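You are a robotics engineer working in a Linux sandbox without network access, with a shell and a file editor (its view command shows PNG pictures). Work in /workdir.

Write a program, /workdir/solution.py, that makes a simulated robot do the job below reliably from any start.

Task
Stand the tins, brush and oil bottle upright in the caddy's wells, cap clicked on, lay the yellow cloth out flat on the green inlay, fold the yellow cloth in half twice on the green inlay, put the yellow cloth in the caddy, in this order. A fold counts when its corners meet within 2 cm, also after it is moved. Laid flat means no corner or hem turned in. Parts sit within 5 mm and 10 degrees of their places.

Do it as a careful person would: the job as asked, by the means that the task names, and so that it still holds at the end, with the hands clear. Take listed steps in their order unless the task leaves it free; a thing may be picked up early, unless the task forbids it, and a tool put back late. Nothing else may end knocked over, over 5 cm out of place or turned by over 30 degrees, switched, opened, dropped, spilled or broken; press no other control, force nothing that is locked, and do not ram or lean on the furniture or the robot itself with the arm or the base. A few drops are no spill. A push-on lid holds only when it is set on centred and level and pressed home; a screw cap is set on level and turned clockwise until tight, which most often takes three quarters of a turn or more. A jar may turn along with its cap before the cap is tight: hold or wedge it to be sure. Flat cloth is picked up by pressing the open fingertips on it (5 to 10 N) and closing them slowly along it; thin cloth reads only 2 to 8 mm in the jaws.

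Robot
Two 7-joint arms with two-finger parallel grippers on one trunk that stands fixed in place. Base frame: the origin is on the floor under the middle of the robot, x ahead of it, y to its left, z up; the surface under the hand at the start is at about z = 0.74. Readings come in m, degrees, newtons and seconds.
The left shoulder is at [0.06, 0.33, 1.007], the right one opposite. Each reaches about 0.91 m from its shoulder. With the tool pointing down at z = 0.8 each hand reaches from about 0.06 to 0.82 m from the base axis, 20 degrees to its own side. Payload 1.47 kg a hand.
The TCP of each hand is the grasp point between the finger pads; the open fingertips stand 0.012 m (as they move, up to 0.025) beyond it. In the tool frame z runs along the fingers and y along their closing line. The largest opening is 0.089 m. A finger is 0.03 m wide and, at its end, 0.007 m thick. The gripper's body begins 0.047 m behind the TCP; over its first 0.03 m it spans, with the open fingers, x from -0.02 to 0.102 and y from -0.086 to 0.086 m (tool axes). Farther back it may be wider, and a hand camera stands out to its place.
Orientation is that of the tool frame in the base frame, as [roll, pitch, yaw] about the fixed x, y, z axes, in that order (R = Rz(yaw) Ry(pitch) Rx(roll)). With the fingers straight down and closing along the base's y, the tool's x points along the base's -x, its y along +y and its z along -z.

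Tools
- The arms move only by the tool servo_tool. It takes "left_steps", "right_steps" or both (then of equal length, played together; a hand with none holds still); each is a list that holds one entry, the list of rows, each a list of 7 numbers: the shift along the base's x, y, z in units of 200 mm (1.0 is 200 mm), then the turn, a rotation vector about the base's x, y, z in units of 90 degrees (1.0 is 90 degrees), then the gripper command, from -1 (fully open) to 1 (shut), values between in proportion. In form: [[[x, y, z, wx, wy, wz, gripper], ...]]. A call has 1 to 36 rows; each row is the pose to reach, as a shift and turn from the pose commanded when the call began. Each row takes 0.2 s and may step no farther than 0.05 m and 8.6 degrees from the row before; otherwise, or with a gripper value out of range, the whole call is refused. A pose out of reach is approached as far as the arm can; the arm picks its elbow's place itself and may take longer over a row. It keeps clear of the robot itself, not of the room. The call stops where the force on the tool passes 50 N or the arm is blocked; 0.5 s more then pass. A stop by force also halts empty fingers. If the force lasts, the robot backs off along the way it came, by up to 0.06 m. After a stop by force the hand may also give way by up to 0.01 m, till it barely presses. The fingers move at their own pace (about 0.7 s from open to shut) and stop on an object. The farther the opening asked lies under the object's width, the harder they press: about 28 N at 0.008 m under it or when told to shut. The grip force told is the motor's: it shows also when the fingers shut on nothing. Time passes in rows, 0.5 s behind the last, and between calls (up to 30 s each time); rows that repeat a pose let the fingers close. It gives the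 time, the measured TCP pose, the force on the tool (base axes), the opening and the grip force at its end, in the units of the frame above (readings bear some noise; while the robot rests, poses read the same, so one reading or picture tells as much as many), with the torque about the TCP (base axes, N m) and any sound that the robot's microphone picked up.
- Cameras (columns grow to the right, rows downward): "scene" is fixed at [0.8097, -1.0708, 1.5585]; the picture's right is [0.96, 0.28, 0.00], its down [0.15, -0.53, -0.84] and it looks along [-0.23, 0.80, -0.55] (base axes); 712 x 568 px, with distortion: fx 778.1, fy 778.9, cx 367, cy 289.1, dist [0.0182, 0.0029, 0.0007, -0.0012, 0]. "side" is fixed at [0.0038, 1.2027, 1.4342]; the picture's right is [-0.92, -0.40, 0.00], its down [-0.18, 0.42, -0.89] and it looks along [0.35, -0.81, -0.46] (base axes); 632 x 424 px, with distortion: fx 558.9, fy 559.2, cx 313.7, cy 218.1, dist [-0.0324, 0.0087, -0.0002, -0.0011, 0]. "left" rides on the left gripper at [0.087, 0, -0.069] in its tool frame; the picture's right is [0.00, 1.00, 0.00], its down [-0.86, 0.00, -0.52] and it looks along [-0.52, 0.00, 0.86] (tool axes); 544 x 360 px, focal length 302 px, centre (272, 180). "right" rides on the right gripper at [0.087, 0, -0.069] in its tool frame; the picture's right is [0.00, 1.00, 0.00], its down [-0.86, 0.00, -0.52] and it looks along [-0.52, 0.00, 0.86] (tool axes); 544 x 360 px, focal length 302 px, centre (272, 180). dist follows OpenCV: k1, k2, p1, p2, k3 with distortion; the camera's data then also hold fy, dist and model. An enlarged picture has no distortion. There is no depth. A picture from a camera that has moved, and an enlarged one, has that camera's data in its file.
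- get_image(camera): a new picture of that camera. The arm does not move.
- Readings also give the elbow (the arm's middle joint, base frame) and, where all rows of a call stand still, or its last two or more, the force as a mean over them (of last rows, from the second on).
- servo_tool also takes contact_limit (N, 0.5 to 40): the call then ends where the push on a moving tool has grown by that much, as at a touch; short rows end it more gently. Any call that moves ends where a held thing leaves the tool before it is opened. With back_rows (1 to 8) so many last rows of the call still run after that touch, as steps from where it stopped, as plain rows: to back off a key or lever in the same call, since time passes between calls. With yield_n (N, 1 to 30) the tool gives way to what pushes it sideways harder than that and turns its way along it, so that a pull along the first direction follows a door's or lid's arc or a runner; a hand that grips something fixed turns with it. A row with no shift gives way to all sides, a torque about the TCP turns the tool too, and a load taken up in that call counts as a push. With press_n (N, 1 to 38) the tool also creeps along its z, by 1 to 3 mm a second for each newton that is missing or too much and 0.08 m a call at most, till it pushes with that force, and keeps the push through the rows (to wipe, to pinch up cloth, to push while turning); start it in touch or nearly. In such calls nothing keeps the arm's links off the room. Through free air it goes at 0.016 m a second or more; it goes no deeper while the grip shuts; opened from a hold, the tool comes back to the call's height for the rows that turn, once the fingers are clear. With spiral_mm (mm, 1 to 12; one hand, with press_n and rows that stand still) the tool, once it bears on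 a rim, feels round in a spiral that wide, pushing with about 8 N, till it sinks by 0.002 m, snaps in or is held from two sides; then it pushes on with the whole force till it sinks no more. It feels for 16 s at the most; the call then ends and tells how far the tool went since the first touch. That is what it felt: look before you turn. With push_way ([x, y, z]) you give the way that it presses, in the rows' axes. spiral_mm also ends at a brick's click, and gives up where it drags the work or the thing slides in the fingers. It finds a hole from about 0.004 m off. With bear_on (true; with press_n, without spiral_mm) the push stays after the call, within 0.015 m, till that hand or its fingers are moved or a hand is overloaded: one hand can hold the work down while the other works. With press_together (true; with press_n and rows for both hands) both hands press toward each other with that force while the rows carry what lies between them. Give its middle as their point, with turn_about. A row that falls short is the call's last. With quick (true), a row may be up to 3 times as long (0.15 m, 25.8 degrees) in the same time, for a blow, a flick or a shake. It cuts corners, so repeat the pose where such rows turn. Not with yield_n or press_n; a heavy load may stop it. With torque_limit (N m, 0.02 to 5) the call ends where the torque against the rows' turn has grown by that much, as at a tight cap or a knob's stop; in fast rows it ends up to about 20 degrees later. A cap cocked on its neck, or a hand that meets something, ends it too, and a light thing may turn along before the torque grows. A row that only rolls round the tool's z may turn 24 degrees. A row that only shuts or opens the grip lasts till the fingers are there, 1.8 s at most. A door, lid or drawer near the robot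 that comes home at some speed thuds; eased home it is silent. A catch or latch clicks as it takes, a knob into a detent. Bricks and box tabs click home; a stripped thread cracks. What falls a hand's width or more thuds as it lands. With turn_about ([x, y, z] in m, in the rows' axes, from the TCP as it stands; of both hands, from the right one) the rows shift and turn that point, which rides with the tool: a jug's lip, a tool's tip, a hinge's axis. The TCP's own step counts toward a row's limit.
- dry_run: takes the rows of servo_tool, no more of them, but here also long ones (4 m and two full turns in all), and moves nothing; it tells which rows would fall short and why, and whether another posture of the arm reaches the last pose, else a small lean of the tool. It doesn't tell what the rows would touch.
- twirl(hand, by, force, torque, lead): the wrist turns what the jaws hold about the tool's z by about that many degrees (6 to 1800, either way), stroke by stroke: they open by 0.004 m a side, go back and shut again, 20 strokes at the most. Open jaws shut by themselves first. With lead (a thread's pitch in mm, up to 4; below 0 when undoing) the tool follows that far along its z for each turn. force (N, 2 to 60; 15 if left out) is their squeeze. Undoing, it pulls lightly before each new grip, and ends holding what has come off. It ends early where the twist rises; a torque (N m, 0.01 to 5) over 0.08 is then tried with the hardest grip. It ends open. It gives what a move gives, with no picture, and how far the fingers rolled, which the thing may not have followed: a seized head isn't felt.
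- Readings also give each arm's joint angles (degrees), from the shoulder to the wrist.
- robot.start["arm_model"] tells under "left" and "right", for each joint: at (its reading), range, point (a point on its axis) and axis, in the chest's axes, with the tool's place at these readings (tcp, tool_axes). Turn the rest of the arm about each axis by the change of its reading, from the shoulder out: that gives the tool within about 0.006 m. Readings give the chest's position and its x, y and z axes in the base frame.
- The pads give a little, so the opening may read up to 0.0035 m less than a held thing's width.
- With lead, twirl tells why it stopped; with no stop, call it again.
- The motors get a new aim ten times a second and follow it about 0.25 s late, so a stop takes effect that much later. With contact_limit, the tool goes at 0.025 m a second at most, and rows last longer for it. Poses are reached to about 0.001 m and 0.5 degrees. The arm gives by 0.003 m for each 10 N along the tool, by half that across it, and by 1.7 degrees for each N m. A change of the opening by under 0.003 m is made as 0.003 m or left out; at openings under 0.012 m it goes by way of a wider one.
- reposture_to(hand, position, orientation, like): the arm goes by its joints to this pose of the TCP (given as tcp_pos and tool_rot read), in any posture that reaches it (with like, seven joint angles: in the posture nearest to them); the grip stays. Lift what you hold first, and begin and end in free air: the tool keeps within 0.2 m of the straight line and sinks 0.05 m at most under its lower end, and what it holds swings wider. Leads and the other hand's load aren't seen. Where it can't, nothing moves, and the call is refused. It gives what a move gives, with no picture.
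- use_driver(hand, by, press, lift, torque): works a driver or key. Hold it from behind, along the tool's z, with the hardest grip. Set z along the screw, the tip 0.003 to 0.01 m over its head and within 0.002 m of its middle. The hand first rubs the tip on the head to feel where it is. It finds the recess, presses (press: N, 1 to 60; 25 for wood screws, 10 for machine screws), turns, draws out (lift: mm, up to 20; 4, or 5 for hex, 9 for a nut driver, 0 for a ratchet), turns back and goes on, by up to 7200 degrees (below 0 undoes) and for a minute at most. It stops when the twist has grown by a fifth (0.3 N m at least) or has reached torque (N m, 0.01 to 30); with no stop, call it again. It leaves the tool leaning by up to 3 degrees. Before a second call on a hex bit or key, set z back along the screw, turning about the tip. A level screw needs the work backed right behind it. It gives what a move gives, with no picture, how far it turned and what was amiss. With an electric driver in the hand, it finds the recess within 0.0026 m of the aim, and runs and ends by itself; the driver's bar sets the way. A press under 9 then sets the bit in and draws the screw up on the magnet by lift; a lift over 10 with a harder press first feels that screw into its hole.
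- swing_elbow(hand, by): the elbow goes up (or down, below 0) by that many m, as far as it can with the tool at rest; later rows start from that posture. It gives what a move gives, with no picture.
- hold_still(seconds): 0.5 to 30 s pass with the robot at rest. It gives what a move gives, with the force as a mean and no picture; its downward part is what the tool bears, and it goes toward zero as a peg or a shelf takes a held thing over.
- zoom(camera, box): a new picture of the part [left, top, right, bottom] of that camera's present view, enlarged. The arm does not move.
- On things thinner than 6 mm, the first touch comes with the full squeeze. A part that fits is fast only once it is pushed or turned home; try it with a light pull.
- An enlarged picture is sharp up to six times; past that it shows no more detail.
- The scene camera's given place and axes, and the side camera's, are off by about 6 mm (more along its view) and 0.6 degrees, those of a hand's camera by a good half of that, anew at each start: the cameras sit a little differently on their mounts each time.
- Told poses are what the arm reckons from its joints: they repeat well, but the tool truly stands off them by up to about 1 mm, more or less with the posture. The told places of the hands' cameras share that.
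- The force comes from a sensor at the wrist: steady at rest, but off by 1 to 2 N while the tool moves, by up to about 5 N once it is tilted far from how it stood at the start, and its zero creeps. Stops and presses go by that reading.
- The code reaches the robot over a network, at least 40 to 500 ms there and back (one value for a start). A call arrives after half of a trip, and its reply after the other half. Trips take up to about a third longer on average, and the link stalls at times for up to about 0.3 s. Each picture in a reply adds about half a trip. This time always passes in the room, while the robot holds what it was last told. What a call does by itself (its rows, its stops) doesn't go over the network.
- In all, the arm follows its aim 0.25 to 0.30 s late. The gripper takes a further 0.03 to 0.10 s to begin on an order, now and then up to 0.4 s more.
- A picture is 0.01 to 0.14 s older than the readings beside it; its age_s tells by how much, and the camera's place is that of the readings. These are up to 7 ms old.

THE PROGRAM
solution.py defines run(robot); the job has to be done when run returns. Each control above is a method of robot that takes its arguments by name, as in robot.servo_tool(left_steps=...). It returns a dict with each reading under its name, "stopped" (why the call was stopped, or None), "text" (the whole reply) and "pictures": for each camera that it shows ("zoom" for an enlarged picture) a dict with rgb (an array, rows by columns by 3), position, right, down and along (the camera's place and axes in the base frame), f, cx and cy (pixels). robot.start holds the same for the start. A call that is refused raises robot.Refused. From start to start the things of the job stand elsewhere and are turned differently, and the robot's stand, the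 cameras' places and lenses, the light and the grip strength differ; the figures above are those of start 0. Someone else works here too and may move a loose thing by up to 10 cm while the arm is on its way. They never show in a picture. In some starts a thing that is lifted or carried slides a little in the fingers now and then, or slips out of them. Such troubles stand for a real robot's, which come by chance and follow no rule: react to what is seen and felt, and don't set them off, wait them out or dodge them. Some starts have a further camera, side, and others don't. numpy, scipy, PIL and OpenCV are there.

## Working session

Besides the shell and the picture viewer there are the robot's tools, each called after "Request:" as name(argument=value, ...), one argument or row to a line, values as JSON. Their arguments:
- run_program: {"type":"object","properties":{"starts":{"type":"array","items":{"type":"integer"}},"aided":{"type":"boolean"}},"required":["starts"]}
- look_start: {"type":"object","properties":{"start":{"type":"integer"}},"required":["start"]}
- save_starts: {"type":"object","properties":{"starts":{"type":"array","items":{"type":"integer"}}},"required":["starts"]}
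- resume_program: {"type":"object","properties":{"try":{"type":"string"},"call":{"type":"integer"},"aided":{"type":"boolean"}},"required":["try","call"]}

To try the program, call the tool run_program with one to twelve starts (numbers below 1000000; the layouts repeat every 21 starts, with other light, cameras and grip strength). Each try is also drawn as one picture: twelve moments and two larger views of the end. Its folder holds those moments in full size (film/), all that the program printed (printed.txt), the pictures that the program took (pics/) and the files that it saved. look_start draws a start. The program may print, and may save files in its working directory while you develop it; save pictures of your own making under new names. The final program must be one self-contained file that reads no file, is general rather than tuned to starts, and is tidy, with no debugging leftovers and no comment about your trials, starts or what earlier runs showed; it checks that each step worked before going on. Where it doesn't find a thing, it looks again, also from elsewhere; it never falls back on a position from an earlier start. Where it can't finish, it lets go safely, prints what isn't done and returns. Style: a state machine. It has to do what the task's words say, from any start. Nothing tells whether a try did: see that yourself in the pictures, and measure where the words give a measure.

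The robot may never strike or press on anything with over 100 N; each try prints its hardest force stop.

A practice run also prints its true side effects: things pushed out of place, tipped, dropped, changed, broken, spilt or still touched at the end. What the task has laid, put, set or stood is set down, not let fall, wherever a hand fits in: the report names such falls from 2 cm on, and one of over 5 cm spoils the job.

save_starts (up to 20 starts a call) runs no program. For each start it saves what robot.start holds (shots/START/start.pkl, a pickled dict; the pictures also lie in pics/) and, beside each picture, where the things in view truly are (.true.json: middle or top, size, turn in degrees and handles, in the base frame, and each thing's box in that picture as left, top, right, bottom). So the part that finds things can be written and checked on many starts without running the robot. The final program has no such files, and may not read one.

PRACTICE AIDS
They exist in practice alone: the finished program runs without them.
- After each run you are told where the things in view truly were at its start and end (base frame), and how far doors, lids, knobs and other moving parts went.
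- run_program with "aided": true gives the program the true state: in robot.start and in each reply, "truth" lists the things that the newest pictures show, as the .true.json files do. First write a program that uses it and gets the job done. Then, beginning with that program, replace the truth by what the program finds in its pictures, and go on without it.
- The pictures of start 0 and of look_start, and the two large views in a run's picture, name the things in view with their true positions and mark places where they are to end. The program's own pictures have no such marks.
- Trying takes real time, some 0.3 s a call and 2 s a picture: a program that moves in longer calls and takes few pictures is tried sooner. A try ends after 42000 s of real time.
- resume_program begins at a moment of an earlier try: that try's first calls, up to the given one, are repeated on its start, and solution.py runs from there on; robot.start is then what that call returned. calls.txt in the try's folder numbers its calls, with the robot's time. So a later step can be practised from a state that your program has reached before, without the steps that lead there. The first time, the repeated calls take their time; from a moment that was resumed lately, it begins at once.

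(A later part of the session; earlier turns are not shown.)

```bash
cd /workdir && cat src/90_job.py src/80_folder.py
```

```text
# ----------------------------------------------------------------------------
# The job, as a state machine: each state does one step, checks it and names the next state
# ----------------------------------------------------------------------------

class Job:
    SETBACKS, TAKES, ROUNDS = 12, 16, 60
    PATIENCE = 38000
    MISFIT = {1: 0.016, 2: 0.015}

    def __init__(self, robot):
        self.arms, self.room = Arms(robot), Room()
        self.scout = Scout(self.arms, Eyes(self.arms), self.room)
        self.stower, self.folder = Stower(self.scout), Folder(self.scout)
        self.setbacks, self.takes, self.tries = (collections.Counter() for _ in range(3))
        self.part = self.held = self.sheet = None
        self.clicked = self.done = False
        self.folds = self.rounds = 0
        self.unflat = []
        self.began = time.monotonic()

    def run(self):
        state = self.get_ready
        while state:
            log('=====', state.__name__, self.part and self.part.name, _N[0])  #DBG
            self.tries[state] += 1
            try:
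                state = state()
            except (Trouble, ValueError) as trouble:
                state = self.recover(trouble)

    def recover(self, trouble):
        """Empties the hands and takes the job up again by looking, unless this step has failed too often."""
        print(f"Setback: {trouble}")
        log('TROUBLE', trouble)  #DBG
        self.setbacks[self.part] += 1
        try:
            for hand in HANDS:
                self.arms.unlock(hand)
            if self.stower.holds():
                self.stower.put_back()
            elif self.stower.route:
                self.stower.let_go()
            elif self.folder.inlay:
                self.folder.bring_back()
        except Trouble as more:
            print(f"Setback: {more}")
        if self.setbacks[self.part] > self.SETBACKS:
            return self.finish
        if self.setbacks[None] % 3 == 2:
            self.folds = 0
        if self.room.caddy is None:
            return self.get_ready
        if self.part:
            return self.search_part
        return self.look_at_cloth if self.folder.inlay else self.find_inlay

    def get_ready(self):
        self.scout.travel({"left": Scout.PARKED["left"], "right": viewing((0.5, -0.27, self.room.table), 0.48, 90)})
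        self.scout.measure_caddy()
        return self.next_part

    # The tins, the brush, the bottle and its cap

    def next_part(self):
        self.part = next((shape for shape in PARTS if shape not in self.room.stowed), None)
        if self.part is None:
            return self.find_inlay
        return self.locate_part if self.part in self.room.places else self.search_part

    def search_part(self):
        self.stower.survey(self.part)
        return self.locate_part

    def locate_part(self):
        if not self.stower.locate(self.part):
            raise Trouble(f"the {self.part.name} or a thing near it is not where it was seen")
        (centre, axis), goal = self.room.places[self.part], self.room.goal(self.part)
        return self.check_part if norm(centre - goal[0]) < 0.004 and axis[2] > 0.98 else self.take_part

    def take_part(self):
        self.takes[self.part] += 1
        if self.takes[self.part] > self.TAKES:
            return self.finish
        self.stower.plan(self.part)
        self.held = self.stower.pick(self.part)
        return self.carry_part

    def carry_part(self):
        self.stower.carry(self.part)
        self.held = self.stower.regard_held(self.part, self.held)
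        return self.put_part

    def put_part(self):
        goal = self.stower.route.goal
        self.stower.put(self.part, self.held, goal)
        return self.locate_part if self.room.caddy.over_tray(goal[0]) else self.check_part

    def check_part(self):
        if not self.stower.is_home(self.part):
            self.scout.measure_caddy()
            if not self.stower.is_home(self.part, (-25, 20)):
                raise Trouble(f"the {self.part.name} does not stand in its place")
        if self.part is CAP and not self.clicked:
            return self.click_cap
        self.room.stowed.append(self.part)
        return self.next_part

    def click_cap(self):
        self.clicked = self.stower.press_cap()
        if not self.clicked:
            raise Trouble("the cap was not heard to click")
        return self.check_part

    # The cloth

    def find_inlay(self):
        self.scout.park("right")
        self.scout.calibrate_left()
        self.folder.find_inlay()
        return self.look_at_cloth

    def look_at_cloth(self):
        """Checks the last step on the cloth, and goes back as far as is needed if it did not work."""
        sheet = self.sheet = self.folder.look()
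        while self.folds and sheet.misfit(self.folds) > self.MISFIT[self.folds]:
            self.folds -= 1
        if self.rounds > self.ROUNDS:
            return self.finish
        if self.folds == 2 and self.room.caddy.over_tray(at(sheet.middle, 0)):
            return self.check_cloth
        if self.folds == 2:
            return self.stow_cloth if self.tries[self.press_cloth] else self.press_cloth
        return self.fold_cloth_again if self.folds == 1 else self.judge_cloth

    def judge_cloth(self):
        """What the unfolded cloth needs to lie flat and square on the inlay."""
        sheet, overhang = self.sheet, self.folder.inlay.overhang(self.sheet.border)
        laid_out = sheet.area > 0.96 * LONG * SHORT and sheet.length() > sheet.width()
        if not self.tries[self.settle_cloth] and (overhang[0] > 0.018 or laid_out and overhang.max() > 0.002):
            return self.settle_cloth
        if laid_out and sheet.flat and overhang.max() < 0.008:
            self.unflat = []
            if self.folder.creased["far"] and self.folder.turned_over:
                return self.square_cloth if abs(sheet.skew) > 0.003 and self.tries[self.square_cloth] < 2 else self.fold_cloth
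            if not self.folder.creased["near"] and self.tries[self.crease_cloth] < 2:
                return self.crease_cloth
        return self.spread_cloth

    def spread_cloth(self):
        """Lays the cloth out anew: by two corners, by a hem that keeps standing up,
        or by one corner where it lies doubled or gets no more open."""
        if time.monotonic() - self.began > self.PATIENCE:
            return self.finish
        self.rounds += 1
        self.tries.clear()
        self.unflat.append(self.sheet)
        areas = [sheet.area / (LONG * SHORT) for sheet in self.unflat]
        stuck = len(areas) > 3 and np.ptp(areas[-3:]) < 0.04 and areas[-1] < 0.92
        if stuck or self.sheet.doubled or len(areas) > 10:
            self.unflat = []
            self.folder.shake_out(self.sheet)
        elif sum(sheet.hemmed for sheet in self.unflat[-4:]) == 4 and areas[-1] > areas[-2]:
            self.unflat = []
            self.folder.unhem(self.sheet)
        else:
            self.folder.spread(self.sheet)
        return self.look_at_cloth

    def settle_cloth(self):
        self.folder.settle(self.sheet)
        return self.look_at_cloth

    def crease_cloth(self):
        self.folder.crease(self.sheet)
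        return self.look_at_cloth

    def square_cloth(self):
        self.folder.square(self.sheet)
        return self.look_at_cloth

    def pinch_force(self, state):
        """A light press, under which the layers stay together; a firmer one each time that it has not held."""
        self.rounds += self.tries[state] > 1
        return min(3 + 1.5 * self.tries[state], 10)

    def fold_cloth(self):
        self.folds = 1
        self.folder.fold_first(self.sheet, self.pinch_force(self.fold_cloth) + 1)
        return self.look_at_cloth

    def fold_cloth_again(self):
        self.folds = 2
        self.folder.fold_second(self.sheet, self.pinch_force(self.fold_cloth_again))
        return self.look_at_cloth

    def press_cloth(self):
        self.folder.press_corners(self.sheet)
        return self.look_at_cloth

    def stow_cloth(self):
        self.scout.park("left")
        if not self.scout.caddy_stands(self.folder.view_tray()):
            self.scout.measure_caddy()
            return self.look_at_cloth
        taken = self.folder.stow(self.sheet, self.pinch_force(self.stow_cloth) + 0.5)
        return self.check_cloth if taken else self.look_at_cloth

    def check_cloth(self):
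        sheet = self.folder.in_tray()
        self.done = sheet is not None and sheet.misfit(2, 0.01) < 0.0125
        self.folds = 0
        return self.finish if self.done else self.look_at_cloth

    def finish(self):
        """Clears the hands and tells what is left undone."""
        with contextlib.suppress(Trouble):
            self.scout.park(*HANDS)
        undone = [f"the {shape.name} is not in its place" for shape in PARTS if shape not in self.room.stowed]
        undone += ["the cloth is not folded and in the caddy"] * (not self.done)
        print("Not done: " + "; ".join(undone) + "." if undone else "The job is done.")


def run(robot):
    truth0(robot)  #DBG
    Job(robot).run()


# ----------------------------------------------------------------------------
# Spreading, squaring and folding the cloth, and putting it away
# ----------------------------------------------------------------------------

class Folder(Pincher):
    OFFS = (0, 15, -15, 30, -30, 45, -45, 60, -60, 75, -75)
    HIGH = 0.44
    ASLANT = ((0.09, -0.09, 0.47), (0.07, -0.1, 0.4), (0.17, -0.02, 0.19), (0.28, 0.07, 0.05), (0.32, 0.1, 0.02))

    def __init__(self, scout):
        super().__init__(scout)
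        self.missed = []
        self.crosswise = self.turned_over = False
        self.creased = {"near": False, "far": False}
        self.top = 1

    # Spreading

    @staticmethod
    def corner_pinch(corner, toward):
        """A pinch in a corner that closes square to its side that leads toward another corner."""
        inward = unit(corner.sides.sum(0))
        along, other = sorted(corner.sides, key=lambda side: -side @ unit(toward - corner.tip))
        if corner.sharp > 0.4 and abs(along @ other) < 0.35:
            return Pinch(corner.tip + 0.016 * along + 0.0105 * other, azimuth(across(along)), 0.043)
        return Pinch(corner.tip + 0.022 * inward, azimuth(inward), 0.046)

    def corner_pairs(self, sheet, wanted):
        """Corners for the left and the right hand, best those near the wanted points,
        else the cloth's own that end a whole short side: [(score, a, b)]."""
        options = []
        corners = [c for c in sheet.corners if c.tip[0] > self.inlay.near - 0.02]
        for a, b in itertools.permutations(corners, 2):
            span, line = norm(a.tip - b.tip), unit(a.tip - b.tip)
            if span > 0.12 and abs(wrap(90 - azimuth(line))) < 115:
                between = b.tip + np.linspace(0.15, 0.85, 8)[:, None] * span * line
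                edge = ramp(np.mean([sheet.off_outline(p) for p in between]), 0.018, 0.008) * max(a.sharp, b.sharp)
                ahead = ramp(-(sheet.middle - a.tip) @ across(line), 0.0, 0.05) * ramp(line[1], 0.3, 0.8)
                whole = max(4 * ramp(abs(span - SHORT + 0.002), 0.02, 0.01), 2.5 * ramp(abs(span - LONG), 0.02, 0.01),
                            1.5 * ramp(abs(span - 0.285), 0.07, 0.035))
                score = (1.5 * (a.sharp + b.sharp) + 5 * min(span, 0.3) + edge * (1.5 + 1.2 * ahead + whole)
                         - 2 * (span > LONG + 0.025) - 4 * (self.crosswise and span > 0.35)
                         - sum(0.8 for p in self.missed for c in (a, b) if norm(p - c.tip) < 0.04)
                         + sum(6 for p in wanted for c in (a, b) if norm(p - c.tip) < 0.04))
                options.append((score, a, b))
        return sorted(options, key=lambda o: -o[0])

    def take_corners(self, sheet, xy, wanted):
        """Pinches the cloth at the best two corners that can be reached and lifted; None if it isn't held."""
        pairs, options = self.corner_pairs(sheet, wanted), []
        for score, a, b in pairs[:30]:
            if len(options) < 8:
                pinches = {"left": self.corner_pinch(a, b.tip), "right": self.corner_pinch(b, a.tip)}
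                options += [(score - 0.4 * cost, hold, a, b) for cost, hold in self.holds_for(pinches, xy, self.HIGH, self.OFFS)]
        for score, hold, a, b in sorted(options, key=lambda o: -o[0]):
            if self.approach(hold.poses, hold.lifting(xy, self.HIGH)):
                log('   choose', round(score, 2), round(pairs[0][0], 2), round(hold.line), [(c.tip.round(3).tolist(), round(c.sharp, 2)) for c in (a, b)])  #DBG
                self.missed += [a.tip, b.tip]
                if self.pinch(hold.poses, 6):
                    return hold
                self.missed = self.missed[:-2] + [c.tip for h, c in zip(HANDS, (a, b)) if not self.holds(h)]
                self.set_down()
                return None
        self.fetch(sheet)
        return None

    def fetch(self, sheet):
        """Draws the cloth toward the near middle of the lane with one hand, so that other corners come in reach."""
        inlay = self.inlay
        goal = np.array([inlay.near + 0.15, inlay.middle(SHORT)])
        inner = sheet.border[::25] + 0.03 * np.array([unit(sheet.middle - p) for p in sheet.border[::25]])
        spots = [p for p in inner if p[0] > inlay.near + 0.01 and all(norm(p - other) > 0.04 for other in self.missed)]
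        by = goal - sheet.middle if norm(goal - sheet.middle) > 0.05 else np.array([0.1, 0.0])
        for spot, hand in itertools.product(sorted(spots, key=lambda p: -p @ by)[:12], HANDS):
            for _, q in self.stances(hand, Pinch(spot, azimuth(by), 0.05), 0, self.OFFS)[:1]:
                end = np.maximum(spot + by, (inlay.near + 0.04, inlay.right + 0.04))
                there = {hand: by_tip(hand, at(end, self.room.table + 0.06), q[3], q[4:6])}
                self.scout.park(*HANDS)
                if self.approach({hand: q}, [there]):
                    self.missed.append(spot)
                    if self.pinch({hand: q}, 8, lift=0.05):
                        self.carry([there], step=0.03)
                    return self.set_down([hand])
        raise Trouble("no part of the cloth can be reached")

    def drape(self, hold, y, low, end):
        """Lowers the hanging cloth before the table's edge and draws it along the line y onto the inlay,
        as far as x = end or until nothing trails."""
        near = self.inlay.near
        limit = near + 0.2
        while limit < near + LONG + 0.03 and self.wrists_clear(hold.at((limit + 0.005, y), 0.003)):
            limit += 0.005
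        before, last = near - 0.06, min(near + LONG - 0.012, limit - 0.03)
        end = min(end, last)
        log('   DRAPE', round(end - near, 3), round(limit - near, 3))  #DBG
        self.carry([hold.at((before, y), self.HIGH)] + [hold.at((before, y), low)] * 3)
        self.carry([hold.at((before + share * (end - before), y), height)
< truncated lines 328-344 >
...ed, dict.fromkeys(self.creased, False)
        self.turned_over = (sheet.middle - hold.middle) @ heading(hold.line - 90) > 0.05
        self.carry(hold.lifting(aloft, self.HIGH))
        arms.move({h: [moved(arms.pose(h), (0, SIDE[h] * max(0.02, 0.48 - hold.span) / 2, 0))] for h in HANDS},
                  step=0.02, contact_limit=3)
        hold = Hold({h: arms.pose(h) for h in HANDS}, self.room.table)
        log('   TAUT', round(hold.span, 4), arms.force('left'), arms.force('right'))  #DBG
        by_its_end = sheet.nearly_open and abs(hold.span - 0.265) < 0.035
        low, length = (0.3, LONG) if by_its_end else (0.16, 0.23)
        ends = ("far", "near") if self.turned_over else ("near", "far")
        self.creased = {end: by_its_end and creased[was] for end, was in zip(("near", "far"), ends)}
        y = inlay.middle(min(hold.span, LONG - 0.03) + 0.025)
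        self.crosswise, hold.span = hold.span > 0.34, min(hold.span - 0.005, 0.33)
        hold.straighten((inlay.near + 0.1, y), 0.1)
        self.carry([hold.at((aloft[0], y), self.HIGH)])
        self.drape(hold, y, low, inlay.near + length)

    def unhem(self, sheet):
        """Spreads the cloth by the long side whose hem stands up; pinched and pulled taut, that is bent back."""
        aside = (1 - self.flatter_side(sheet, 0.3)) / 2
        self.spread(sheet, [sheet.point(0, aside), sheet.point(1, aside)])

    def peel(self, hand, q):
        """Pinches lightly, anew if need be, until the jaws have the top layer alone; failing that, more layers."""
        for opening, force, thickest in ((0.03, 4, 0.003), (0.027, 4, 0.003), (0.034, 3, 0.003), (0.04, 7, 0.02)):
            if self.pinch({hand: moved(q, opening=opening)}, force, lift=0.012) and self.arms.width(hand) < thickest:
                return True
            self.arms.shift(hand, opening=0.03)
        return False

    def shake_out(self, sheet):
        """Lifts the cloth by the top layer at one corner, so that its folds fall open, and lays it out aslant.
        As only one hand has it, it stays over the table."""
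        inlay, table = self.inlay, self.room.table
        y = inlay.middle(SHORT)
        self.scout.park(*HANDS)
        self.crosswise = self.turned_over = False
        self.creased = dict.fromkeys(self.creased, False)
        for corner in sorted(sheet.corners, key=lambda c: norm(c.tip - (inlay.near, inlay.right))
                             + sum(norm(p - c.tip) < 0.04 for p in self.missed)):
            inward = unit(corner.sides.sum(0))
            pinch = Pinch(corner.tip + 0.038 * inward, azimuth(inward), 0.04)
            for hand in sorted(HANDS, key=lambda h: -SIDE[h] * y) * int(pinch.point[0] > inlay.near):
                tips = [at(pinch.point, table + 0.2)] + [(inlay.near + ahead, y + SIDE[hand] * aside, table + height)
                                                        for ahead, aside, height in self.ASLANT]
                for _, q in self.stances(hand, pinch, 0, self.OFFS)[:2]:
                    way = [{hand: by_tip(hand, np.array(tip), q[3])} for tip in tips]
                    if self.approach({hand: q}, way):
                        self.missed.append(corner.tip)
                        if self.peel(hand, q):
                            self.carry(way[:2])
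                            self.carry(way[2:] + [self.lowered(way[-1], 0.004)], step=0.03)
                            self.let_go([hand], table + 0.003, 0.025 * unit((1, SIDE[hand])))
                            self.missed = []
                        return
        self.fetch(sheet)

    # Shifting it with the fingertips

    def touch(self, spots, ways, force):
        """Presses the shut fingertips on the cloth at spots from which they can slide on by ways, both given by hand.
        Returns the reading that stands for the force, or None if they cannot get there."""
        table, ends = self.room.table, {}
        for h, spot in spots.items():
            out = outward(h, spot)
            ends[h] = resting(h, by_tip(h, at(spot + ways[h], table), out + wrap(azimuth(ways[h]) - out, 180)), table)
        poses = {h: moved(q, at(-ways[h], 0)) for h, q in ends.items()}
        return self.press(poses, force) if self.wrists_clear(ends) and self.approach(poses, [ends]) else None

    def slide(self, ways, reading):
        """Slides the pressing fingertips by ways and lifts them."""
        arms = self.arms
        arms.move({h: [moved(arms.pose(h), at(way, 0))] * 3 for h, way in ways.items()},
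                  step=max(0.002, *(norm(way) / 10 for way in ways.values())), press_n=reading, push_way=DOWN)
        arms.move({h: [moved(arms.pose(h), 0.04 * UP)] for h in ways})

    def draw(self, choices, ways, force):
        """Draws the cloth by ways with the fingertips, at the first choice of spots that they can get to."""
        for spots in choices:
            reading = self.touch(spots, ways, force)
            if reading:
                return self.slide(ways, reading)

    def settle(self, sheet):
        """Draws the cloth by its far end till all of it is on the inlay."""
        near, right, left = self.inlay.overhang(sheet.border)
        ends = {h: sheet.border[np.argmax(sheet.border @ (1, SIDE[h]))] for h in HANDS}
        by = np.array([0.07 if near > 0.018 else max(near + 0.008, 0.004), max(right + 0.006, 0) - max(left + 0.006, 0)])
        log('   SETTLE', by.round(4))  #DBG
        self.draw([{h: end + inset * unit(sheet.middle - end) for h, end in ends.items()} for inset in np.arange(0.035, 0.13, 0.015)],
                  {h: by for h in HANDS}, 6)

    def square(self, sheet):
        """Pulls the shorter diagonal of the flat cloth out, so that its corners stand square."""
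        choices = [{h: sheet.point(far if SIDE[h] * sheet.skew < 0 else 0.08, 0.5 + 0.42 * SIDE[h]) for h in HANDS}
                   for far in (0.92, 0.88, 0.84)]
        pull = unit(choices[0]["left"] - choices[0]["right"]) * (0.0055 + abs(sheet.skew) / 1.1)
        log('   SQUARE', round(sheet.skew * 1000, 1))  #DBG
        self.draw(choices, {h: SIDE[h] * pull / 2 for h in HANDS}, 7)

    # Folding

    @staticmethod
    def line_pinches(left, right):
        way = azimuth(across(left - right))
        return {"left": Pinch(left, way, 0.044), "right": Pinch(right, way, 0.044)}

    def crease(self, sheet):
        """Creases the near half of the flat cloth along its middle, and draws it flat again. Once the cloth is
        turned over and folded, this half lies under the other, out of the fingers' reach, and bends where it was creased."""
        near_end, middle = sheet.point(0, 0.5), sheet.point(0.5, 0.5)
        line = unit(middle - near_end)
        points = (near_end + 0.018 * line, middle - 0.04 * line)
        options = [option for order in (1, -1) for option in self.holds_for(self.line_pinches(*points[::order]), np.mean(points, 0), 0.02)]
        for _, hold in sorted(options, key=lambda o: o[0]):
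            if self.approach(hold.poses):
                reading = self.nip(hold.poses, 5.5)
                self.creased["near"] = all(map(self.holds, HANDS))
                logcloth2(self, 'creased')  #DBG
                return self.unpinch(hold.poses, reading)
        raise Trouble("the line to be creased cannot be reached")

    def take_line(self, left, right, force, xy, height, open_end=None):
        """Pinches up the cloth at two points and lifts it to over xy, so that it hangs in halves from the line
        through them; None if it isn't held. The hand at an open end has to squeeze both layers there:
        where a pleat of the outer one props its jaws apart, the pinch is made anew a little to one side."""
        aside = unit(across(left - right))
        for _, hold in self.holds_for(self.line_pinches(left, right), xy, height):
            if self.approach(hold.poses, hold.lifting(xy, height)):
                log('   FOLD line', round(hold.line, 1), hold.middle.round(4), round(hold.span, 4))  #DBG
                reading = self.nip(hold.poses, force)
                for shift in (-0.003, 0.003):
                    if open_end and self.arms.width(open_end) > 0.0068:
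                        self.unpinch(hold.poses, reading)
                        logcloth2(self, 'unpinched')  #DBG
                        reading = self.nip({h: moved(q, at(shift * aside, 0)) for h, q in hold.poses.items()}, force)
                if not self.lift(HANDS, 0.015):
                    return self.set_down()
                logcloth2(self, 'pinched')  #DBG
                self.carry([hold.at(hold.middle, height, hold.line)] + hold.lifting(xy, height)[1:], step=0.025)
                return hold
        raise Trouble("the line to be folded along cannot be reached")

    def fold_first(self, sheet, force):
        """Folds the cloth across its length and draws it over the table's edge onto the inlay, the fold ahead."""
        near, y = self.inlay.near, self.inlay.middle(SHORT)
        left, right = (sheet.point(0, aside) + unit(sheet.point(1, aside) - sheet.point(0, aside))
                       * ((LONG + sheet.length(aside)) / 4 + 0.002) for aside in (1, 0))
        inset = 0.018 * unit(left - right)
        hold = self.take_line(left - inset, right + inset, force, np.array([near - 0.06, y]), 0.214)
        if hold:
            self.carry([hold.at((near - 0.06, y), 0.124)] * 3, step=0.025)
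            way = [hold.at((near + x, y), height) for x, height in ((0.037, 0.074), (0.164, 0.025), (0.214, 0.015))]
            self.carry(way + [self.lowered(way[-1], 0.008)], step=0.02)
            self.let_go(HANDS, self.room.table + 0.012, (0.02, 0))

    def flatter_side(self, sheet, ahead):
        """The side (1 left, -1 right) where the cloth's border stands up less, at a share of the way ahead.
        Seen from over the other side, it seems to lie the farther out, the higher it stands."""
        level, aside, widths = self.room.table + 0.002, unit(sheet.point(ahead, 1) - sheet.point(ahead, 0)), {}
        self.scout.park("right")
        for side in (1, -1):
            view = self.scout.view_of("left", at(sheet.point(ahead, 0.5 - 0.45 * side), level), 0.37, (0, -8), (0,))
            seen = view and Sheet.find([view], sheet.plan, level)
            keep('side', [bare(view)], (self.inlay.near, self.inlay.right))  #DBG
            if seen:
                abreast = np.abs((seen.border - sheet.point(ahead, 0.5)) @ across(aside)) < 0.03
                widths[side] = np.ptp(seen.border[abreast] @ aside)
        log('   SIDES', {side: round(1000 * w, 1) for side, w in widths.items()})  #DBG
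        return min(widths, key=widths.get, default=1)

    def fold_second(self, sheet, force):
        """Folds the cloth across its width in the same way, with the flatter corners on top.
        The fold is left round, to be taken by later."""
        near, y = self.inlay.near, self.inlay.right + 0.23
        self.top = self.flatter_side(sheet, 0)
        far_end, near_end = sheet.point(1, 0.5), sheet.point(0, 0.5)
        line = unit(far_end - near_end)
        points = (far_end - 0.04 * line, near_end + 0.018 * line)[::self.top]
        hold = self.take_line(*points, force, np.array([near - 0.01, y]), 0.16, HANDS[self.top > 0])
        if hold:
            for height in (0.16, 0.05):
                self.carry([hold.at((near - 0.09, y), height, back=15)] * 2, step=0.025)
            way = [hold.at((near + x, y), height, back=15) for x, height in ((0.01, 0.036), (0.094, 0.025), (0.145, 0.02))]
            self.carry(way + [self.lowered(way[-1], 0.008)], step=0.02)
            logcloth2(self, 'laid')  #DBG
            self.let_go(HANDS, self.room.table + 0.01)

    def press_corners(self, sheet):
        """Presses down the four corners of the twice folded cloth."""
        hand = "right" if self.top > 0 else "left"
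        corner = sheet.point(0, (1 + SIDE[hand]) / 2)
        inward = unit(unit(sheet.point(1, (1 + SIDE[hand]) / 2) - corner) + unit(sheet.point(0, 0.5) - corner))
        self.scout.park(*(h for h in HANDS if h != hand))
        self.draw([{hand: corner + 0.02 * inward}], {hand: -1e-4 * inward}, 6)

    # Putting it away

    def view_tray(self):
        view = self.scout.view_of("right", self.room.caddy.tray(), 0.36)
        if view is None:
            raise Trouble("the right hand cannot look into the tray")
        return view

    def towing(self, start, way):
        """The way from a point into the tray for a cloth that trails toward `way`: [(tip, turn of the cloth)]."""
        caddy = self.room.caddy
        gate, end, inward = caddy.point(0, 0.15)[:2], caddy.point(0, -0.028)[:2], heading(caddy.yaw - 90)
        a, b, c, d = start, start - 0.07 * way, gate - 0.65 * norm(gate - start) * inward, gate
        t = np.linspace(0, 1, 21)[1:, None]
        path = np.vstack([(1 - t) ** 3 * a + 3 * t * (1 - t) ** 2 * b + 3 * t ** 2 * (1 - t) * c + t ** 3 * d,
                          np.linspace(gate, end, 13)[1:]])
        found, trail = [], way
        for last, point in zip([start, *path], path):
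            trail = unit(last + 0.07 * trail - point)
            height = np.interp((end - point) @ inward, (0, 0.004, 0.028, 0.09, 0.18, 0.25), (0.016, 0.025, 0.06, 0.07, 0.06, 0.025))
            found.append((at(point, self.room.table + height), wrap(azimuth(trail) - azimuth(way))))
        return found

    def stow(self, sheet, force):
        """Takes the folded cloth by the middle of its last fold and tows it over the caddy's side into the tray.
        Tells whether it was taken."""
        spine, way = sheet.spine
        pinch = Pinch(spine + 0.0125 * way, azimuth(way), 0.045)
        path = self.towing(spine + 0.035 * way, way)
        for _, q in self.stances("right", pinch, path[-1][1])[:6]:
            stations = [{"right": by_tip("right", tip, q[3] + turn, (1 - k / len(path)) * q[4:6])} for k, (tip, turn) in enumerate(path)]
            if self.approach({"right": q}, stations[2::3] + stations[-1:]):
                if not self.scoop("right", q, way, force):
                    self.set_down(["right"])
                    return False
                logcloth2(self, 'laid')  #DBG
                self.carry(stations, step=0.02)
                logcloth2(self, 'laid')  #DBG
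                self.let_go(["right"], self.room.caddy.tray()[2] + 0.01)
                return True
        raise Trouble("the folded cloth cannot be reached")

    def in_tray(self):
        """The cloth as it is seen in the caddy, if all of it lies in the tray."""
        caddy, view = self.room.caddy, self.view_tray()
        plan = Plan(caddy.top[:2] - 0.25, caddy.top[:2] + 0.3, 0.001)
        sheet = Sheet.find([view], plan, caddy.tray()[2] + 0.004)
        logsheet(self, sheet, [view], 'tray')  #DBG
        inner = sheet and sheet.middle + 0.95 * (sheet.border - sheet.middle)
        return sheet if sheet and sheet.whole and all(caddy.over_tray(at(p, 0)) for p in inner[::10]) else None
```

```bash
cd /workdir && cat src/70_cloth.py src/75_pincher.py
```

```text
# ----------------------------------------------------------------------------
# Seeing the inlay and the cloth
# ----------------------------------------------------------------------------

LONG, SHORT = 0.412, 0.297
FARTHEST = 0.858
Corner = collections.namedtuple("Corner", "tip sides sharp")


def farthest(hand, y):
    """The greatest x at which a hand can work on the table, along the line y."""
    return SHOULDER[hand][0] + np.sqrt(FARTHEST ** 2 - (y - SHOULDER[hand][1]) ** 2)


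def cloth_coloured(rgb):
    r, g, b, _ = shares(rgb)
    return (r - b > 0.22) & (r > g) & (r - g < 0.25)


class Inlay:
    """The green inlay: its corner nearest to the robot's right, and the lane on it that is free of other things."""

    def __init__(self, near, right, left, others):
        self.near, self.right, self.left, self.others = near, right, left, others

    @classmethod
    def find(cls, view, table):
        plan = Plan((0.15, -0.5), (1.1, 0.7), 0.002)
        points = plan.points(table)
        seen = view.sees(points)
        green, yellow = (view.sample(view.colours[name], points) > 0.5 for name in ("green", "yellow"))
        found = pieces(opened(closed(green, 3), 4), 15000)
        if not found:
            return None
        edges = []
        for mask, valid in ((found[0], seen & ~yellow), (found[0].T, (seen & ~yellow).T)):
            first, lines = mask.argmax(0), np.arange(mask.shape[1])
            bordered = (first > 5) & valid[first - 5, lines]
            if bordered.sum() < 40:
                return None
            edges.append(np.percentile(first[bordered], 15) - 1.5)
        near, right = plan.place(edges)
        ahead, aside = points[..., 0] - near, points[..., 1] - right
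        lane = (ahead > 0.01) & (ahead < 0.5) & (aside > SHORT) & (aside < 0.6)
        others = opened(lane & seen & ~found[0] & ~closed(yellow, 3), 6)
        return cls(near, right, points[others][:, 1].min(initial=right + 0.6), points[::6, ::6][others[::6, ::6]] + 0.012 * UP)

    def middle(self, span):
        """The y along which a cloth of this width is laid: well onto the inlay, as far as the right arm reaches."""
        handy = np.sqrt((FARTHEST - 0.015) ** 2 - (self.near + LONG - SHOULDER["right"][0]) ** 2) + SHOULDER["right"][1]
        return min(np.clip(handy, self.right + 0.02, self.right + 0.05) + span / 2, (self.right + self.left) / 2)

    def overhang(self, points):
        """How far points lie beyond the lane's near, right and left border."""
        return np.array([self.near - points[:, 0].min(), self.right - points[:, 1].min(), points[:, 1].max() - self.left])

    def clearance(self, centres, radii):
        return gap_between((centres, radii), (self.others, np.full(len(self.others), 0.026))) if len(self.others) else 1.0


class Sheet:
    """The cloth as it is seen from above: its outline on the table, and the corners of that outline."""

    def __init__(self, plan, picture, mask, whole):
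        self.plan, self.picture, self.mask, self.whole = plan, picture, mask, whole
        self.area = mask.sum() * plan.cell ** 2
        self.middle = plan.place(np.argwhere(mask).mean(0))
        border = ndimage.gaussian_filter1d(plan.place(outline(mask)), 1.5, axis=0, mode="wrap")
        run = np.concatenate([[0], np.cumsum(np.linalg.norm(np.roll(border, -1, 0) - border, axis=1))])
        marks = np.arange(0, run[-1], 0.001)
        self.border = np.stack([np.interp(marks, run[:-1], c, period=run[-1]) for c in border.T], 1)

    @classmethod
    def find(cls, views, plan, level):
        """The largest yellow patch; each picture fills in what those before it do not show."""
        picture, seen = np.zeros((*plan.shape, 3), np.uint8), np.zeros(plan.shape, bool)
        for view in views:
            laid, valid = plan.lay(view, level)
            picture[valid & ~seen] = np.clip(laid * (view.grey.mean() / view.grey), 0, 255)[valid & ~seen]
            seen |= valid
        found = pieces(opened(cloth_coloured(picture) & seen, 1), 0.006 / plan.cell ** 2)
        if not found:
            return None
        mask = ndimage.binary_fill_holes(found[0])
        return cls(plan, picture, mask, not (mask & ~ndimage.binary_erosion(seen, iterations=5)).any())

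    def corners(self):
        """The outline's outward bends; `sharp` (0 to 1) tells how much each is like one of the cloth's own."""
        border, found = self.border, []
        back, on = np.roll(border, 18, 0) - border, np.roll(border, -18, 0) - border
        cosine = (back * on).sum(1) / np.linalg.norm(back, axis=1) / np.linalg.norm(on, axis=1)
        outer = self.plan.value(self.mask, border + (back + on) / 3) > 0.5
        peaks = (cosine == ndimage.maximum_filter1d(cosine, 25, mode="wrap")) & (cosine > -0.88) & outer
        for k in np.flatnonzero(peaks):
            runs = [border[(k + s * np.arange(5, 27)) % len(border)] for s in (-1, 1)]
            sides = np.array([unit(run[11:].mean(0) - run[:11].mean(0)) for run in runs])
            normals = np.array([across(side) for side in sides])
            feet = np.array([run.mean(0) for run in runs])
            tip = np.linalg.lstsq(normals, (normals * feet).sum(1), rcond=None)[0]
            angle = np.degrees(np.arccos(np.clip(sides[0] @ sides[1], -1, 1)))
            blunt = np.linalg.norm(border - tip, axis=1).min()
            sharp = ramp(angle, 120, 100) * ramp(angle, 20, 70) * ramp(blunt, 0.009, 0.004)
            found.append(self.squared(Corner(tip if blunt < 0.004 else border[k], sides, float(sharp))))
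        return found

    def squared(self, corner):
        """A corner of the nearly open cloth that is only rounded off, taken as if it were whole."""
        k = np.argmin(np.linalg.norm(self.quad - corner.tip, axis=1))
        if corner.sharp < 0.8 and self.nearly_open and norm(self.quad[k] - corner.tip) < 0.019:
            return Corner(self.quad[k], np.array([unit(self.quad[(k + s) % 4] - self.quad[k]) for s in (-1, 1)]), 0.8)
        return corner

    def box(self):
        """The corners of the smallest rectangle round the outline: near right, near left, far left, far right."""
        points = cv2.boxPoints(cv2.minAreaRect((1000 * self.border).astype(np.float32))) / 1000
        return np.array(sorted(points, key=lambda p: (225 + 45 - azimuth(p - points.mean(0))) % 360), float)

    def quad(self):
        """Like the box, but with each side laid along the outline."""
        sides = []
        for a, b in zip(self.box, np.roll(self.box, -1, 0)):
            share = (self.border - a) @ (b - a) / norm(b - a) ** 2
            depth = np.abs((self.border - a) @ across(unit(b - a)))
            points = self.border[(np.abs(share - 0.5) < 0.43) & (depth < 0.045)]
            if len(points) < 500 * norm(b - a):
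                return self.box
            fit = cv2.fitLine((1000 * points).astype(np.float32), cv2.DIST_HUBER, 1.5, 0.01, 0.001).ravel()
            sides.append((*across(fit[:2]), across(fit[:2]) @ fit[2:] / 1000))
        return np.array([np.linalg.solve(pair[:, :2], pair[:, 2]) for pair in np.stack([np.roll(sides, 1, 0), sides], 1)])

    def point(self, ahead, aside):
        """A point by its shares of the way from the near side to the far one, and from the right to the left."""
        return np.array([(1 - ahead) * (1 - aside), (1 - ahead) * aside, ahead * aside, ahead * (1 - aside)]) @ self.quad

    def length(self, aside=0.5):
        return norm(self.point(1, aside) - self.point(0, aside))

    def width(self, ahead=0.5):
        return norm(self.point(ahead, 1) - self.point(ahead, 0))

    def off_outline(self, xy):
        return float(np.linalg.norm(self.border - xy, axis=1).min())

    @property
    def nearly_open(self):
        return self.area > max(0.76 * LONG * SHORT, 0.93 * self.length() * self.width())

    def shortfalls(self):
        """How much is missing of the whole cloth's length and width, and at its corners beyond a mere curl."""
        return ([LONG - self.length(aside) for aside in (0.2, 0.8)] + [SHORT - self.width(ahead) for ahead in (0.3, 0.7)]
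                + [self.off_outline(corner) - 0.005 for corner in self.quad])

    @property
    def flat(self):
        return self.area > 0.97 * LONG * SHORT and max(self.shortfalls()) < 0.0105

    @property
    def hemmed(self):
        """Whether it lies open but for a narrow hem that is turned in along a long side."""
        return self.area > 0.9 * LONG * SHORT and min(self.shortfalls()[2:4]) > 0.008

    @property
    def skew(self):
        """How far the far side stands to the left of the near one."""
        return (self.point(1, 0.5) - self.point(0, 0.5)) @ unit(self.point(0.5, 1) - self.point(0.5, 0))

    @property
    def doubled(self):
        """Whether it lies folded in even layers, which a pinch at its border would take together."""
        size = sorted((self.length(), self.width()))
        halves = np.array([(LONG / 2, SHORT), (SHORT / 2, LONG), (SHORT / 2, LONG / 2)])
        return self.area > 0.88 * np.prod(size) and np.abs(halves - size).max(1).min() < 0.025

    @property
    def spine(self):
        """The middle of the twice folded cloth's long side that lies ahead or to the right, and the way from it inward."""
        ends = [(0.5, 0), (0.5, 1)] if self.length() > self.width() else [(1, 0.5), (0, 0.5)]
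        return self.point(*ends[0]), unit(self.point(*ends[1]) - self.point(*ends[0]))

    def misfit(self, folds, hidden=0.0):
        """How far apart the corners are after one or two folds, by how much the cloth's size is off what is due.
        So much of its length and width may be hidden."""
        lengths, widths = ([side(share) for share in (0.1, 0.9)] for side in (self.length, self.width))
        if folds == 2 and lengths < widths:
            lengths, widths = widths, lengths
        length, width = LONG / 2 + 0.003, SHORT if folds == 1 else SHORT / 2 + 0.003
        along, aside = (max(0, max(sizes) - due, due - hidden - min(sizes)) for sizes, due in ((lengths, length), (widths, width)))
        return np.hypot(2 * along, folds * aside) + (self.area < 0.93 * (length - hidden) * (width - hidden))


# ----------------------------------------------------------------------------
# Looking at the cloth, pinching it and letting it go
# ----------------------------------------------------------------------------

# Where the cloth is pinched, the azimuth along which the jaws had best close, and from how wide.
Pinch = collections.namedtuple("Pinch", "point way opening")
DOWN = [0, 0, -1]


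def pinching(pinch, level, face, lean):
    """The pose whose fingertips rest on both sides of the pinch's point."""
    q = pose((0, 0, 0), face, lean, pinch.opening)
    heel = -PAD * np.clip(lean / 8, -1, 1)
    q[:3] = at(pinch.point, level) - axes(q) @ [heel, 0, tip_length(pinch.opening)]
    q[:2] -= 0.008 * np.clip(lean / 15, -1, 1) * heading(face)
    return q


def swept_spheres(q):
    """The hand, with the points that its fingertips pass as they shut."""
    centres, radii = hand_spheres(q)
    swept = tip_of(q) + np.array(list(itertools.product((-PAD, PAD), np.linspace(-q[6] / 2, q[6] / 2, 9), [0]))) @ axes(q).T
    return np.vstack([centres, swept]), np.pad(radii, (0, len(swept)))


def resting(hand, q, level, by=(0.0, 0.0), opening=0.0):
    """The pose with its tips shifted, and its lowest point at a level."""
    q = moved(by_tip(hand, at(tip_of(q)[:2] + by, level + 0.003), q[3], q[4:6]), opening=opening)
    return moved(q, UP * (level - lowest(q)))


class Hold:
    """The poses in which both hands have the cloth, to be carried about as one."""

    def __init__(self, poses, table):
        self.poses, self.table = poses, table
        left, right = (tip_of(poses[h])[:2] for h in HANDS)
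        self.middle, self.span, self.line = (left + right) / 2, norm(left - right), 90 + wrap(azimuth(left - right) - 90)

    def at(self, xy, height, line=90.0, back=0.0):
        """The poses with their middle over xy, the left hand at the azimuth `line` from the right one,
        and the fingers leaned back toward the cloth that they draw."""
        turn = line - self.line
        spin, half = turning(np.radians(turn) * UP)[:2, :2], heading(line) * self.span / 2
        return {h: by_tip(h, at(xy + SIDE[h] * half, self.table + height), q[3] + turn, spin @ q[4:6] + back * heading(line + 90))
                for h, q in self.poses.items()}

    def straighten(self, xy, height):
        """Takes as much lean out of the hands as they can do without, side by side over xy."""
        leaning = self.poses
        for share in np.linspace(0, 1, 5):
            self.poses = {h: pose(q, q[3], share * q[4:6], q[6]) for h, q in leaning.items()}
            if arms_gap(*self.at(xy, height).values()) > 0.03:
                break

    def lifting(self, xy, height):
        """The stations that lift the cloth and turn it on the way to xy, till the hands stand abreast."""
        first = min(height, 0.15)
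        return [self.at(self.middle + share * (xy - self.middle), first + share * (height - first),
                        self.line + share * (90 - self.line)) for share in np.linspace(0, 1, 6)]


class Pincher:
    def __init__(self, scout):
        self.scout, self.arms, self.eyes, self.room = scout, scout.arms, scout.eyes, scout.room
        self.inlay = None

    def overview(self, xy):
        view = self.scout.view_of("left", at(xy, self.room.table), 0.48, (0, -8, -16, -24), (0,))
        if view is None:
            raise Trouble("the left hand cannot look at the inlay")
        return view

    def find_inlay(self):
        for x, y in ((-0.09, 0.3), (-0.15, 0.2), (0.0, 0.35)):
            self.inlay = Inlay.find(self.overview(self.room.caddy.top[:2] + (x, y)), self.room.table)
            if self.inlay:
                caddy = self.room.caddy
                self.inlay.right = max(self.inlay.right, *(caddy.point(*caddy.HALF * (s, 1))[1] + 0.005 for s in (-1, 1)))
                log('   inlay', self.inlay.near, self.inlay.right, self.inlay.left, len(self.inlay.others), self.room.caddy.top, self.room.caddy.yaw, self.eyes.correction['left'].tolist())  #DBG
                return
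        raise Trouble("the inlay was not found")

    def look(self):
        """The cloth as it lies now, from as many places as it takes to see all of it."""
        inlay, level = self.inlay, self.room.table + 0.002
        plan = Plan((inlay.near - 0.1, inlay.right - 0.3), (inlay.near + 0.62, inlay.right + 0.6), 0.001)
        spots = np.array([(0.17, 0.18), (0.05, 0.18), (0.3, 0.18), (0.2, -0.02), (0.2, 0.38)]) + (inlay.near, inlay.right)
        self.scout.travel({"left": viewing(at(spots[0], level), 0.48), "right": Scout.PARKED["right"]})
        views = []
        for spot in spots:
            views.append(self.overview(spot))
            sheet = Sheet.find(views, plan, level)
            if sheet and sheet.whole:
                break
        if sheet is None:
            raise Trouble("the cloth was not found")
        if len(views) == 1:
            low, high = sheet.border.min(0) - 0.015, sheet.border.max(0) + 0.015
            views.insert(0, self.eyes.zoom("left", views[0], np.array([at(low, level), at(high, level)])))
            sheet = Sheet.find(views, plan, level) or sheet
        logsheet(self, sheet, views)  #DBG
        return sheet

    def trails(self):
        """Whether the scene camera shows cloth at the table's edge."""
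        inlay, view = self.inlay, self.eyes.look("scene")
        strip = Plan((inlay.near - 0.05, inlay.right - 0.02), (inlay.near + 0.005, inlay.left + 0.02), 0.004)
        return cloth_coloured(strip.lay(view, self.room.table)[0] * (view.grey.mean() / view.grey)).sum() > 12

    def wrists_clear(self, poses):
        return all(norm(q[4:6]) < 50 and self.room.clearance(*wrist_spheres(h, q)) > 0.01 for h, q in poses.items())

    def stances(self, hand, pinch, turn=0.0, offs=(0,)):
        """Poses for a pinch with their costs, cheapest first; the hand has to be free to turn on by `turn`."""
        found, out, caddy = [], outward(hand, pinch.point), self.room.caddy
        level = caddy.tray()[2] if caddy.over_tray(at(pinch.point, 0)) else self.room.table
        for off, side in itertools.product(offs, (90, -90)):
            face = out + wrap(pinch.way + off + side - out)
            for lean in range(-24, 49, 6):
                q = pinching(pinch, level, face, lean)
                if abs(face - out) < 160 and abs(face + turn - out) < 155 and in_reach(hand, q) and self.wrists_clear({hand: q}):
                    centres, radii = swept_spheres(moved(q, 0.004 * UP))
                    if min(self.room.clearance(centres, radii), self.inlay.clearance(centres, radii)) > 0.0035:
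                        found.append((abs(off) / 25 + abs(lean) / 30 + (lean / 40) ** 2 + abs(face + turn / 2 - out) / 300, q))
        return sorted(found, key=lambda f: f[0])[:30]

    def holds_for(self, pinches, xy, height, offs=(0,)):
        """The handiest holds at two pinches, {hand: pinch}, that can be lifted to over xy: [(cost, hold)]."""
        turn = wrap(90 - azimuth(pinches["left"].point - pinches["right"].point))
        options = [[(cost, q, arm_spheres(h, q)) for cost, q in self.stances(h, pinches[h], turn, offs)] for h in HANDS]
        found = []
        for (a, left, first), (b, right, second) in sorted(itertools.product(*options), key=lambda o: o[0][0] + o[1][0])[:150]:
            hold = Hold({"left": left, "right": right}, self.room.table)
            gap = gap_between(first, second)
            if gap > 0.015 and all(abs(left[3] - h.poses["left"][3]) + abs(right[3] - h.poses["right"][3]) > 40 for _, h in found):
                gap = min([gap] + [arms_gap(*poses.values()) for poses in hold.lifting(xy, height)])
                found += [(a + b + 20 * max(0, 0.04 - gap), hold)] * (gap > 0.01)
            if len(found) == 3:
                break
        return found

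    def approach(self, poses, onward=()):
        """Brings the hands to just over poses, each from its own side, if the arms can go there and onward."""
        over = {h: moved(q, 0.03 * UP) for h, q in poses.items()}
        aside = {h: drawn_in(h, moved(q, (-0.04, 0.1 * SIDE[h], 0.1))) for h, q in over.items()}
        for via in (None, aside):
            way = self.scout.way_to(over, via=via)
            rows = self.arms.rows(by_hand(way), 0.025, 12)
            apart = len(poses) == 1 or all(arms_gap(*pair) > 0.01 for pair in zip(rows["left"], rows["right"]))
            if apart and self.arms.can_follow(by_hand(way + [poses, *onward])):
                self.arms.go(by_hand(way))
                return True
        return False

    def load(self, hand):
        """The force on a hand, and the torque about its fingertips."""
        q, force = self.arms.pose(hand), self.arms.force(hand)
        return np.array([force, self.arms.read(hand, "ft_torque") - np.cross(tip_of(q) - q[:3], force)])

    def press(self, poses, force):
        """Comes down from just over poses and presses on the cloth, rocking each hand until both of its
        fingertips bear alike. Returns the reading that stands for the force."""
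        arms = self.arms
        arms.go({h: [moved(q, 0.013 * UP)] for h, q in poses.items()}, step=0.012)
        idle = {h: self.load(h) for h in poses}
        reading = float(np.clip(force + np.mean([load[0, 2] for load in idle.values()]), 2, 30))
        rock = {h: np.zeros(7) for h in poses}
        arms.move({h: [moved(q, 0.005 * UP)] for h, q in poses.items()})
        for _ in range(7):
            arms.move({h: [arms.pose(h) + rock[h]] * 4 for h in poses}, press_n=reading, push_way=DOWN)
            even = True
            for h, q in poses.items():
                push, torque = self.load(h) - idle[h]
                line, lever = unit(axes(q)[:2, 1]), q[6] / 2 + 0.0035
                uneven = across(torque) @ line / (force * lever)
                rock[h][4:6] = line * np.clip(uneven, -1, 1) * 0.9
                even &= push[2] > 0.6 * force and (abs(uneven) < 0.15 or q[6] == 0)
                log('   press', h, round(push[2], 1), round(uneven, 2), arms.pose(h)[4:6].round(2))  #DBG
            if even:
                break
        return reading

    def holds(self, hand):
        return 0.0007 < self.arms.width(hand) < 0.02 and self.arms.opening[hand] < 0.001

    def tighten(self, hands):
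        """Shuts the jaws once more where the cloth has given way and left them slack."""
        arms = self.arms
        for _ in range(3):
            slack = [h for h in hands if arms.read(h, "finger_force") < 16]
            if slack:
                log('   SLACK', [(arms.width(h), float(arms.read(h, "finger_force"))) for h in slack])  #DBG
                arms.move({h: [moved(arms.pose(h), opening=opening) for opening in (0.007, 0.0, 0.0)] for h in slack})

    def nip(self, poses, force):
        """Presses the open fingertips on the cloth and shuts them slowly. Returns the reading that stands for the force."""
        arms = self.arms
        reading = self.press(poses, force)
        arms.move({h: [moved(arms.pose(h), opening=share * q[6]) for share in (*np.linspace(1, 0, 9), 0, 0)]
                   for h, q in poses.items()}, press_n=reading, push_way=DOWN)
        self.tighten(poses)
        log('   NIP', force, [arms.width(h) for h in poses])  #DBG
        return reading

    def scoop(self, hand, q, inward, force):
        """Sweeps the cloth's edge toward the inner finger, which stays still, and squeezes it only once the
        fingertips are off the table, so that the layers do not slide on each other. Tells whether it is held."""
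        arms = self.arms
        reading = self.press({hand: q}, force)
        arms.move({hand: [moved(arms.pose(hand), at(inward, 0) * (q[6] - opening) / 2, opening=opening)
                          for opening in (*np.linspace(q[6], 0.014, 7), 0.014, 0.014)]}, press_n=reading, push_way=DOWN)
        raised = moved(arms.pose(hand), 0.008 * UP)
        arms.move({hand: [raised] + [moved(raised, opening=0.0)] * 2})
        self.tighten([hand])
        log('   PINCH', 0.0, [arms.width(hand)])  #DBG
        return self.holds(hand)

    def unpinch(self, poses, reading):
        """Opens the pressing fingertips again, which draws the cloth out flat, and lifts them off it."""
        arms = self.arms
        arms.move({h: [moved(arms.pose(h), opening=share * q[6]) for share in (0.25, 0.5, 0.75, 1, 1, 1)]
                   for h, q in poses.items()}, press_n=reading, push_way=DOWN)
        arms.move({h: [moved(arms.pose(h), 0.008 * UP)] for h in poses})

    def lift(self, hands, height):
        """Lifts the pinched cloth a little and tells whether all hands hold it."""
        arms = self.arms
        arms.move({h: [arms.pose(h)] * 3 for h in hands}, press_n=3, push_way=DOWN)
        arms.go({h: [moved(arms.pose(h), share * height * UP) for share in (0.4, 1)] for h in hands})
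        log('   PINCH', 0.0, [arms.width(h) for h in hands], [arms.pose(h)[3:].round(3).tolist() for h in hands])  #DBG
        return all(self.holds(h) for h in hands)

    def pinch(self, poses, force, lift=0.025):
        self.nip(poses, force)
        return self.lift(poses, lift)

    def carry(self, stations, **options):
        self.arms.go(by_hand(stations), **options)
        if not all(self.holds(h) for h in stations[0]):
            raise Trouble("the cloth has slipped out")

    def lowered(self, poses, height):
        return {h: resting(h, q, self.room.table + height) for h, q in poses.items()}

    def let_go(self, hands, level, stroke=(0.0, 0.0)):
        """Opens the jaws, strokes the pinched bit down with their tips at a level, and lifts them."""
        arms, ways = self.arms, {}
        for h in hands:
            q = arms.pose(h)
            way = [resting(h, q, level, share * np.array(stroke), 0.02) for share in (0.33, 0.67, 1)]
            ways[h] = way + [moved(way[-1], 0.05 * UP)]
        arms.move({h: [moved(arms.pose(h), opening=0.014)] for h in hands})
        arms.move(ways)

    def set_down(self, hands=HANDS):
        """Lowers what the hands hold onto the inlay, where they are, and lets go."""
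        self.arms.move(by_hand([self.lowered({h: self.arms.pose(h) for h in hands}, 0.012)]), step=0.02, contact_limit=8)
        self.let_go(hands, min(lowest(self.arms.pose(h)) for h in hands))

    def bring_back(self):
        """Draws cloth that one hand or both still hold over the inlay and sets it down there."""
        arms, inlay = self.arms, self.inlay
        hands = [h for h in HANDS if self.holds(h)]
        if hands:
            if len(hands) == 1:
                self.scout.park(*(h for h in HANDS if h not in hands))
            middle = np.mean([tip_of(arms.pose(h)) for h in hands], axis=0)
            spot = np.array([inlay.near + 0.28, inlay.middle(SHORT), self.room.table + 0.09])
            lift = UP * max(0, spot[2] - middle[2])
            arms.move({h: [by_tip(h, tip_of(arms.pose(h)) + by, arms.pose(h)[3], arms.pose(h)[4:6]) for by in (lift, spot - middle)]
                       for h in hands}, step=0.03)
            self.set_down(hands)
```

```bash
cd /workdir && cat dev/flow.py | head -40; python3 dev/flow.py '105_start45' | cut -c1-230 | head -90
```

```text
import sys,re,glob,numpy as np
for d in sorted(glob.glob('/workdir/runs/'+sys.argv[1]),key=lambda d:int(d.split('start')[-1])):
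    out=[];state=''
    for l in open(d+'/log.txt'):
        t=l.split()
        if not t: continue
        if t[0]=='=====':
            state=t[1]
            m={'settle_cloth':'s','crease_cloth':'K','smooth_cloth':'m','fold_cloth_again':'G','press_cloth':'i','square_cloth':'q','fold_cloth':'F','stow_cloth':'STOW'}.get(state)
            if m: out.append(m)
        if t[0]=='choose': out.append('c')
        if t[0]=='PINCH' and state=='spread_cloth' and t[1] in('3','4','8','9'): out.append('p' if t[1] in '34' else 'f')
        if t[0]=='TAUT': out.append(f'({float(t[1])*100:.0f})')
        if t[0]=='TROUBLE': out.append('!')
        if t[0]=='UNWIND': out.append('U')
        if t[0]=='SHEET':
            s=f' {t[1][1:]}:{float(t[3])*100:.0f}'
            m=re.search(r'pairs (.*)',l)
            if m:
                p=eval(m.group(1))
                if max(p)<120: s+=f'<<{max(p)}>>'
                elif max(p[:2])<60: s+=f'<{p[0]},{p[1]}>'
            out.append(s)
    print(d.split('start')[-1],''.join(out)[:900])
45  0:20c(26) 1:39c(35) 2:71c 3:70c(21) 4:77c(39) 5:76c(22) 6:79 7:28c(37) 8:64c(39) 9:92c(24) 10:97s 11:98c(26) 12:95c(39) 13:89c(27) 14:100K 15:97c(25) 16:100c(25) 17:88c(28) 18:90c(28) 19:90 20:38c 21:42c(24)U 22:87
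```

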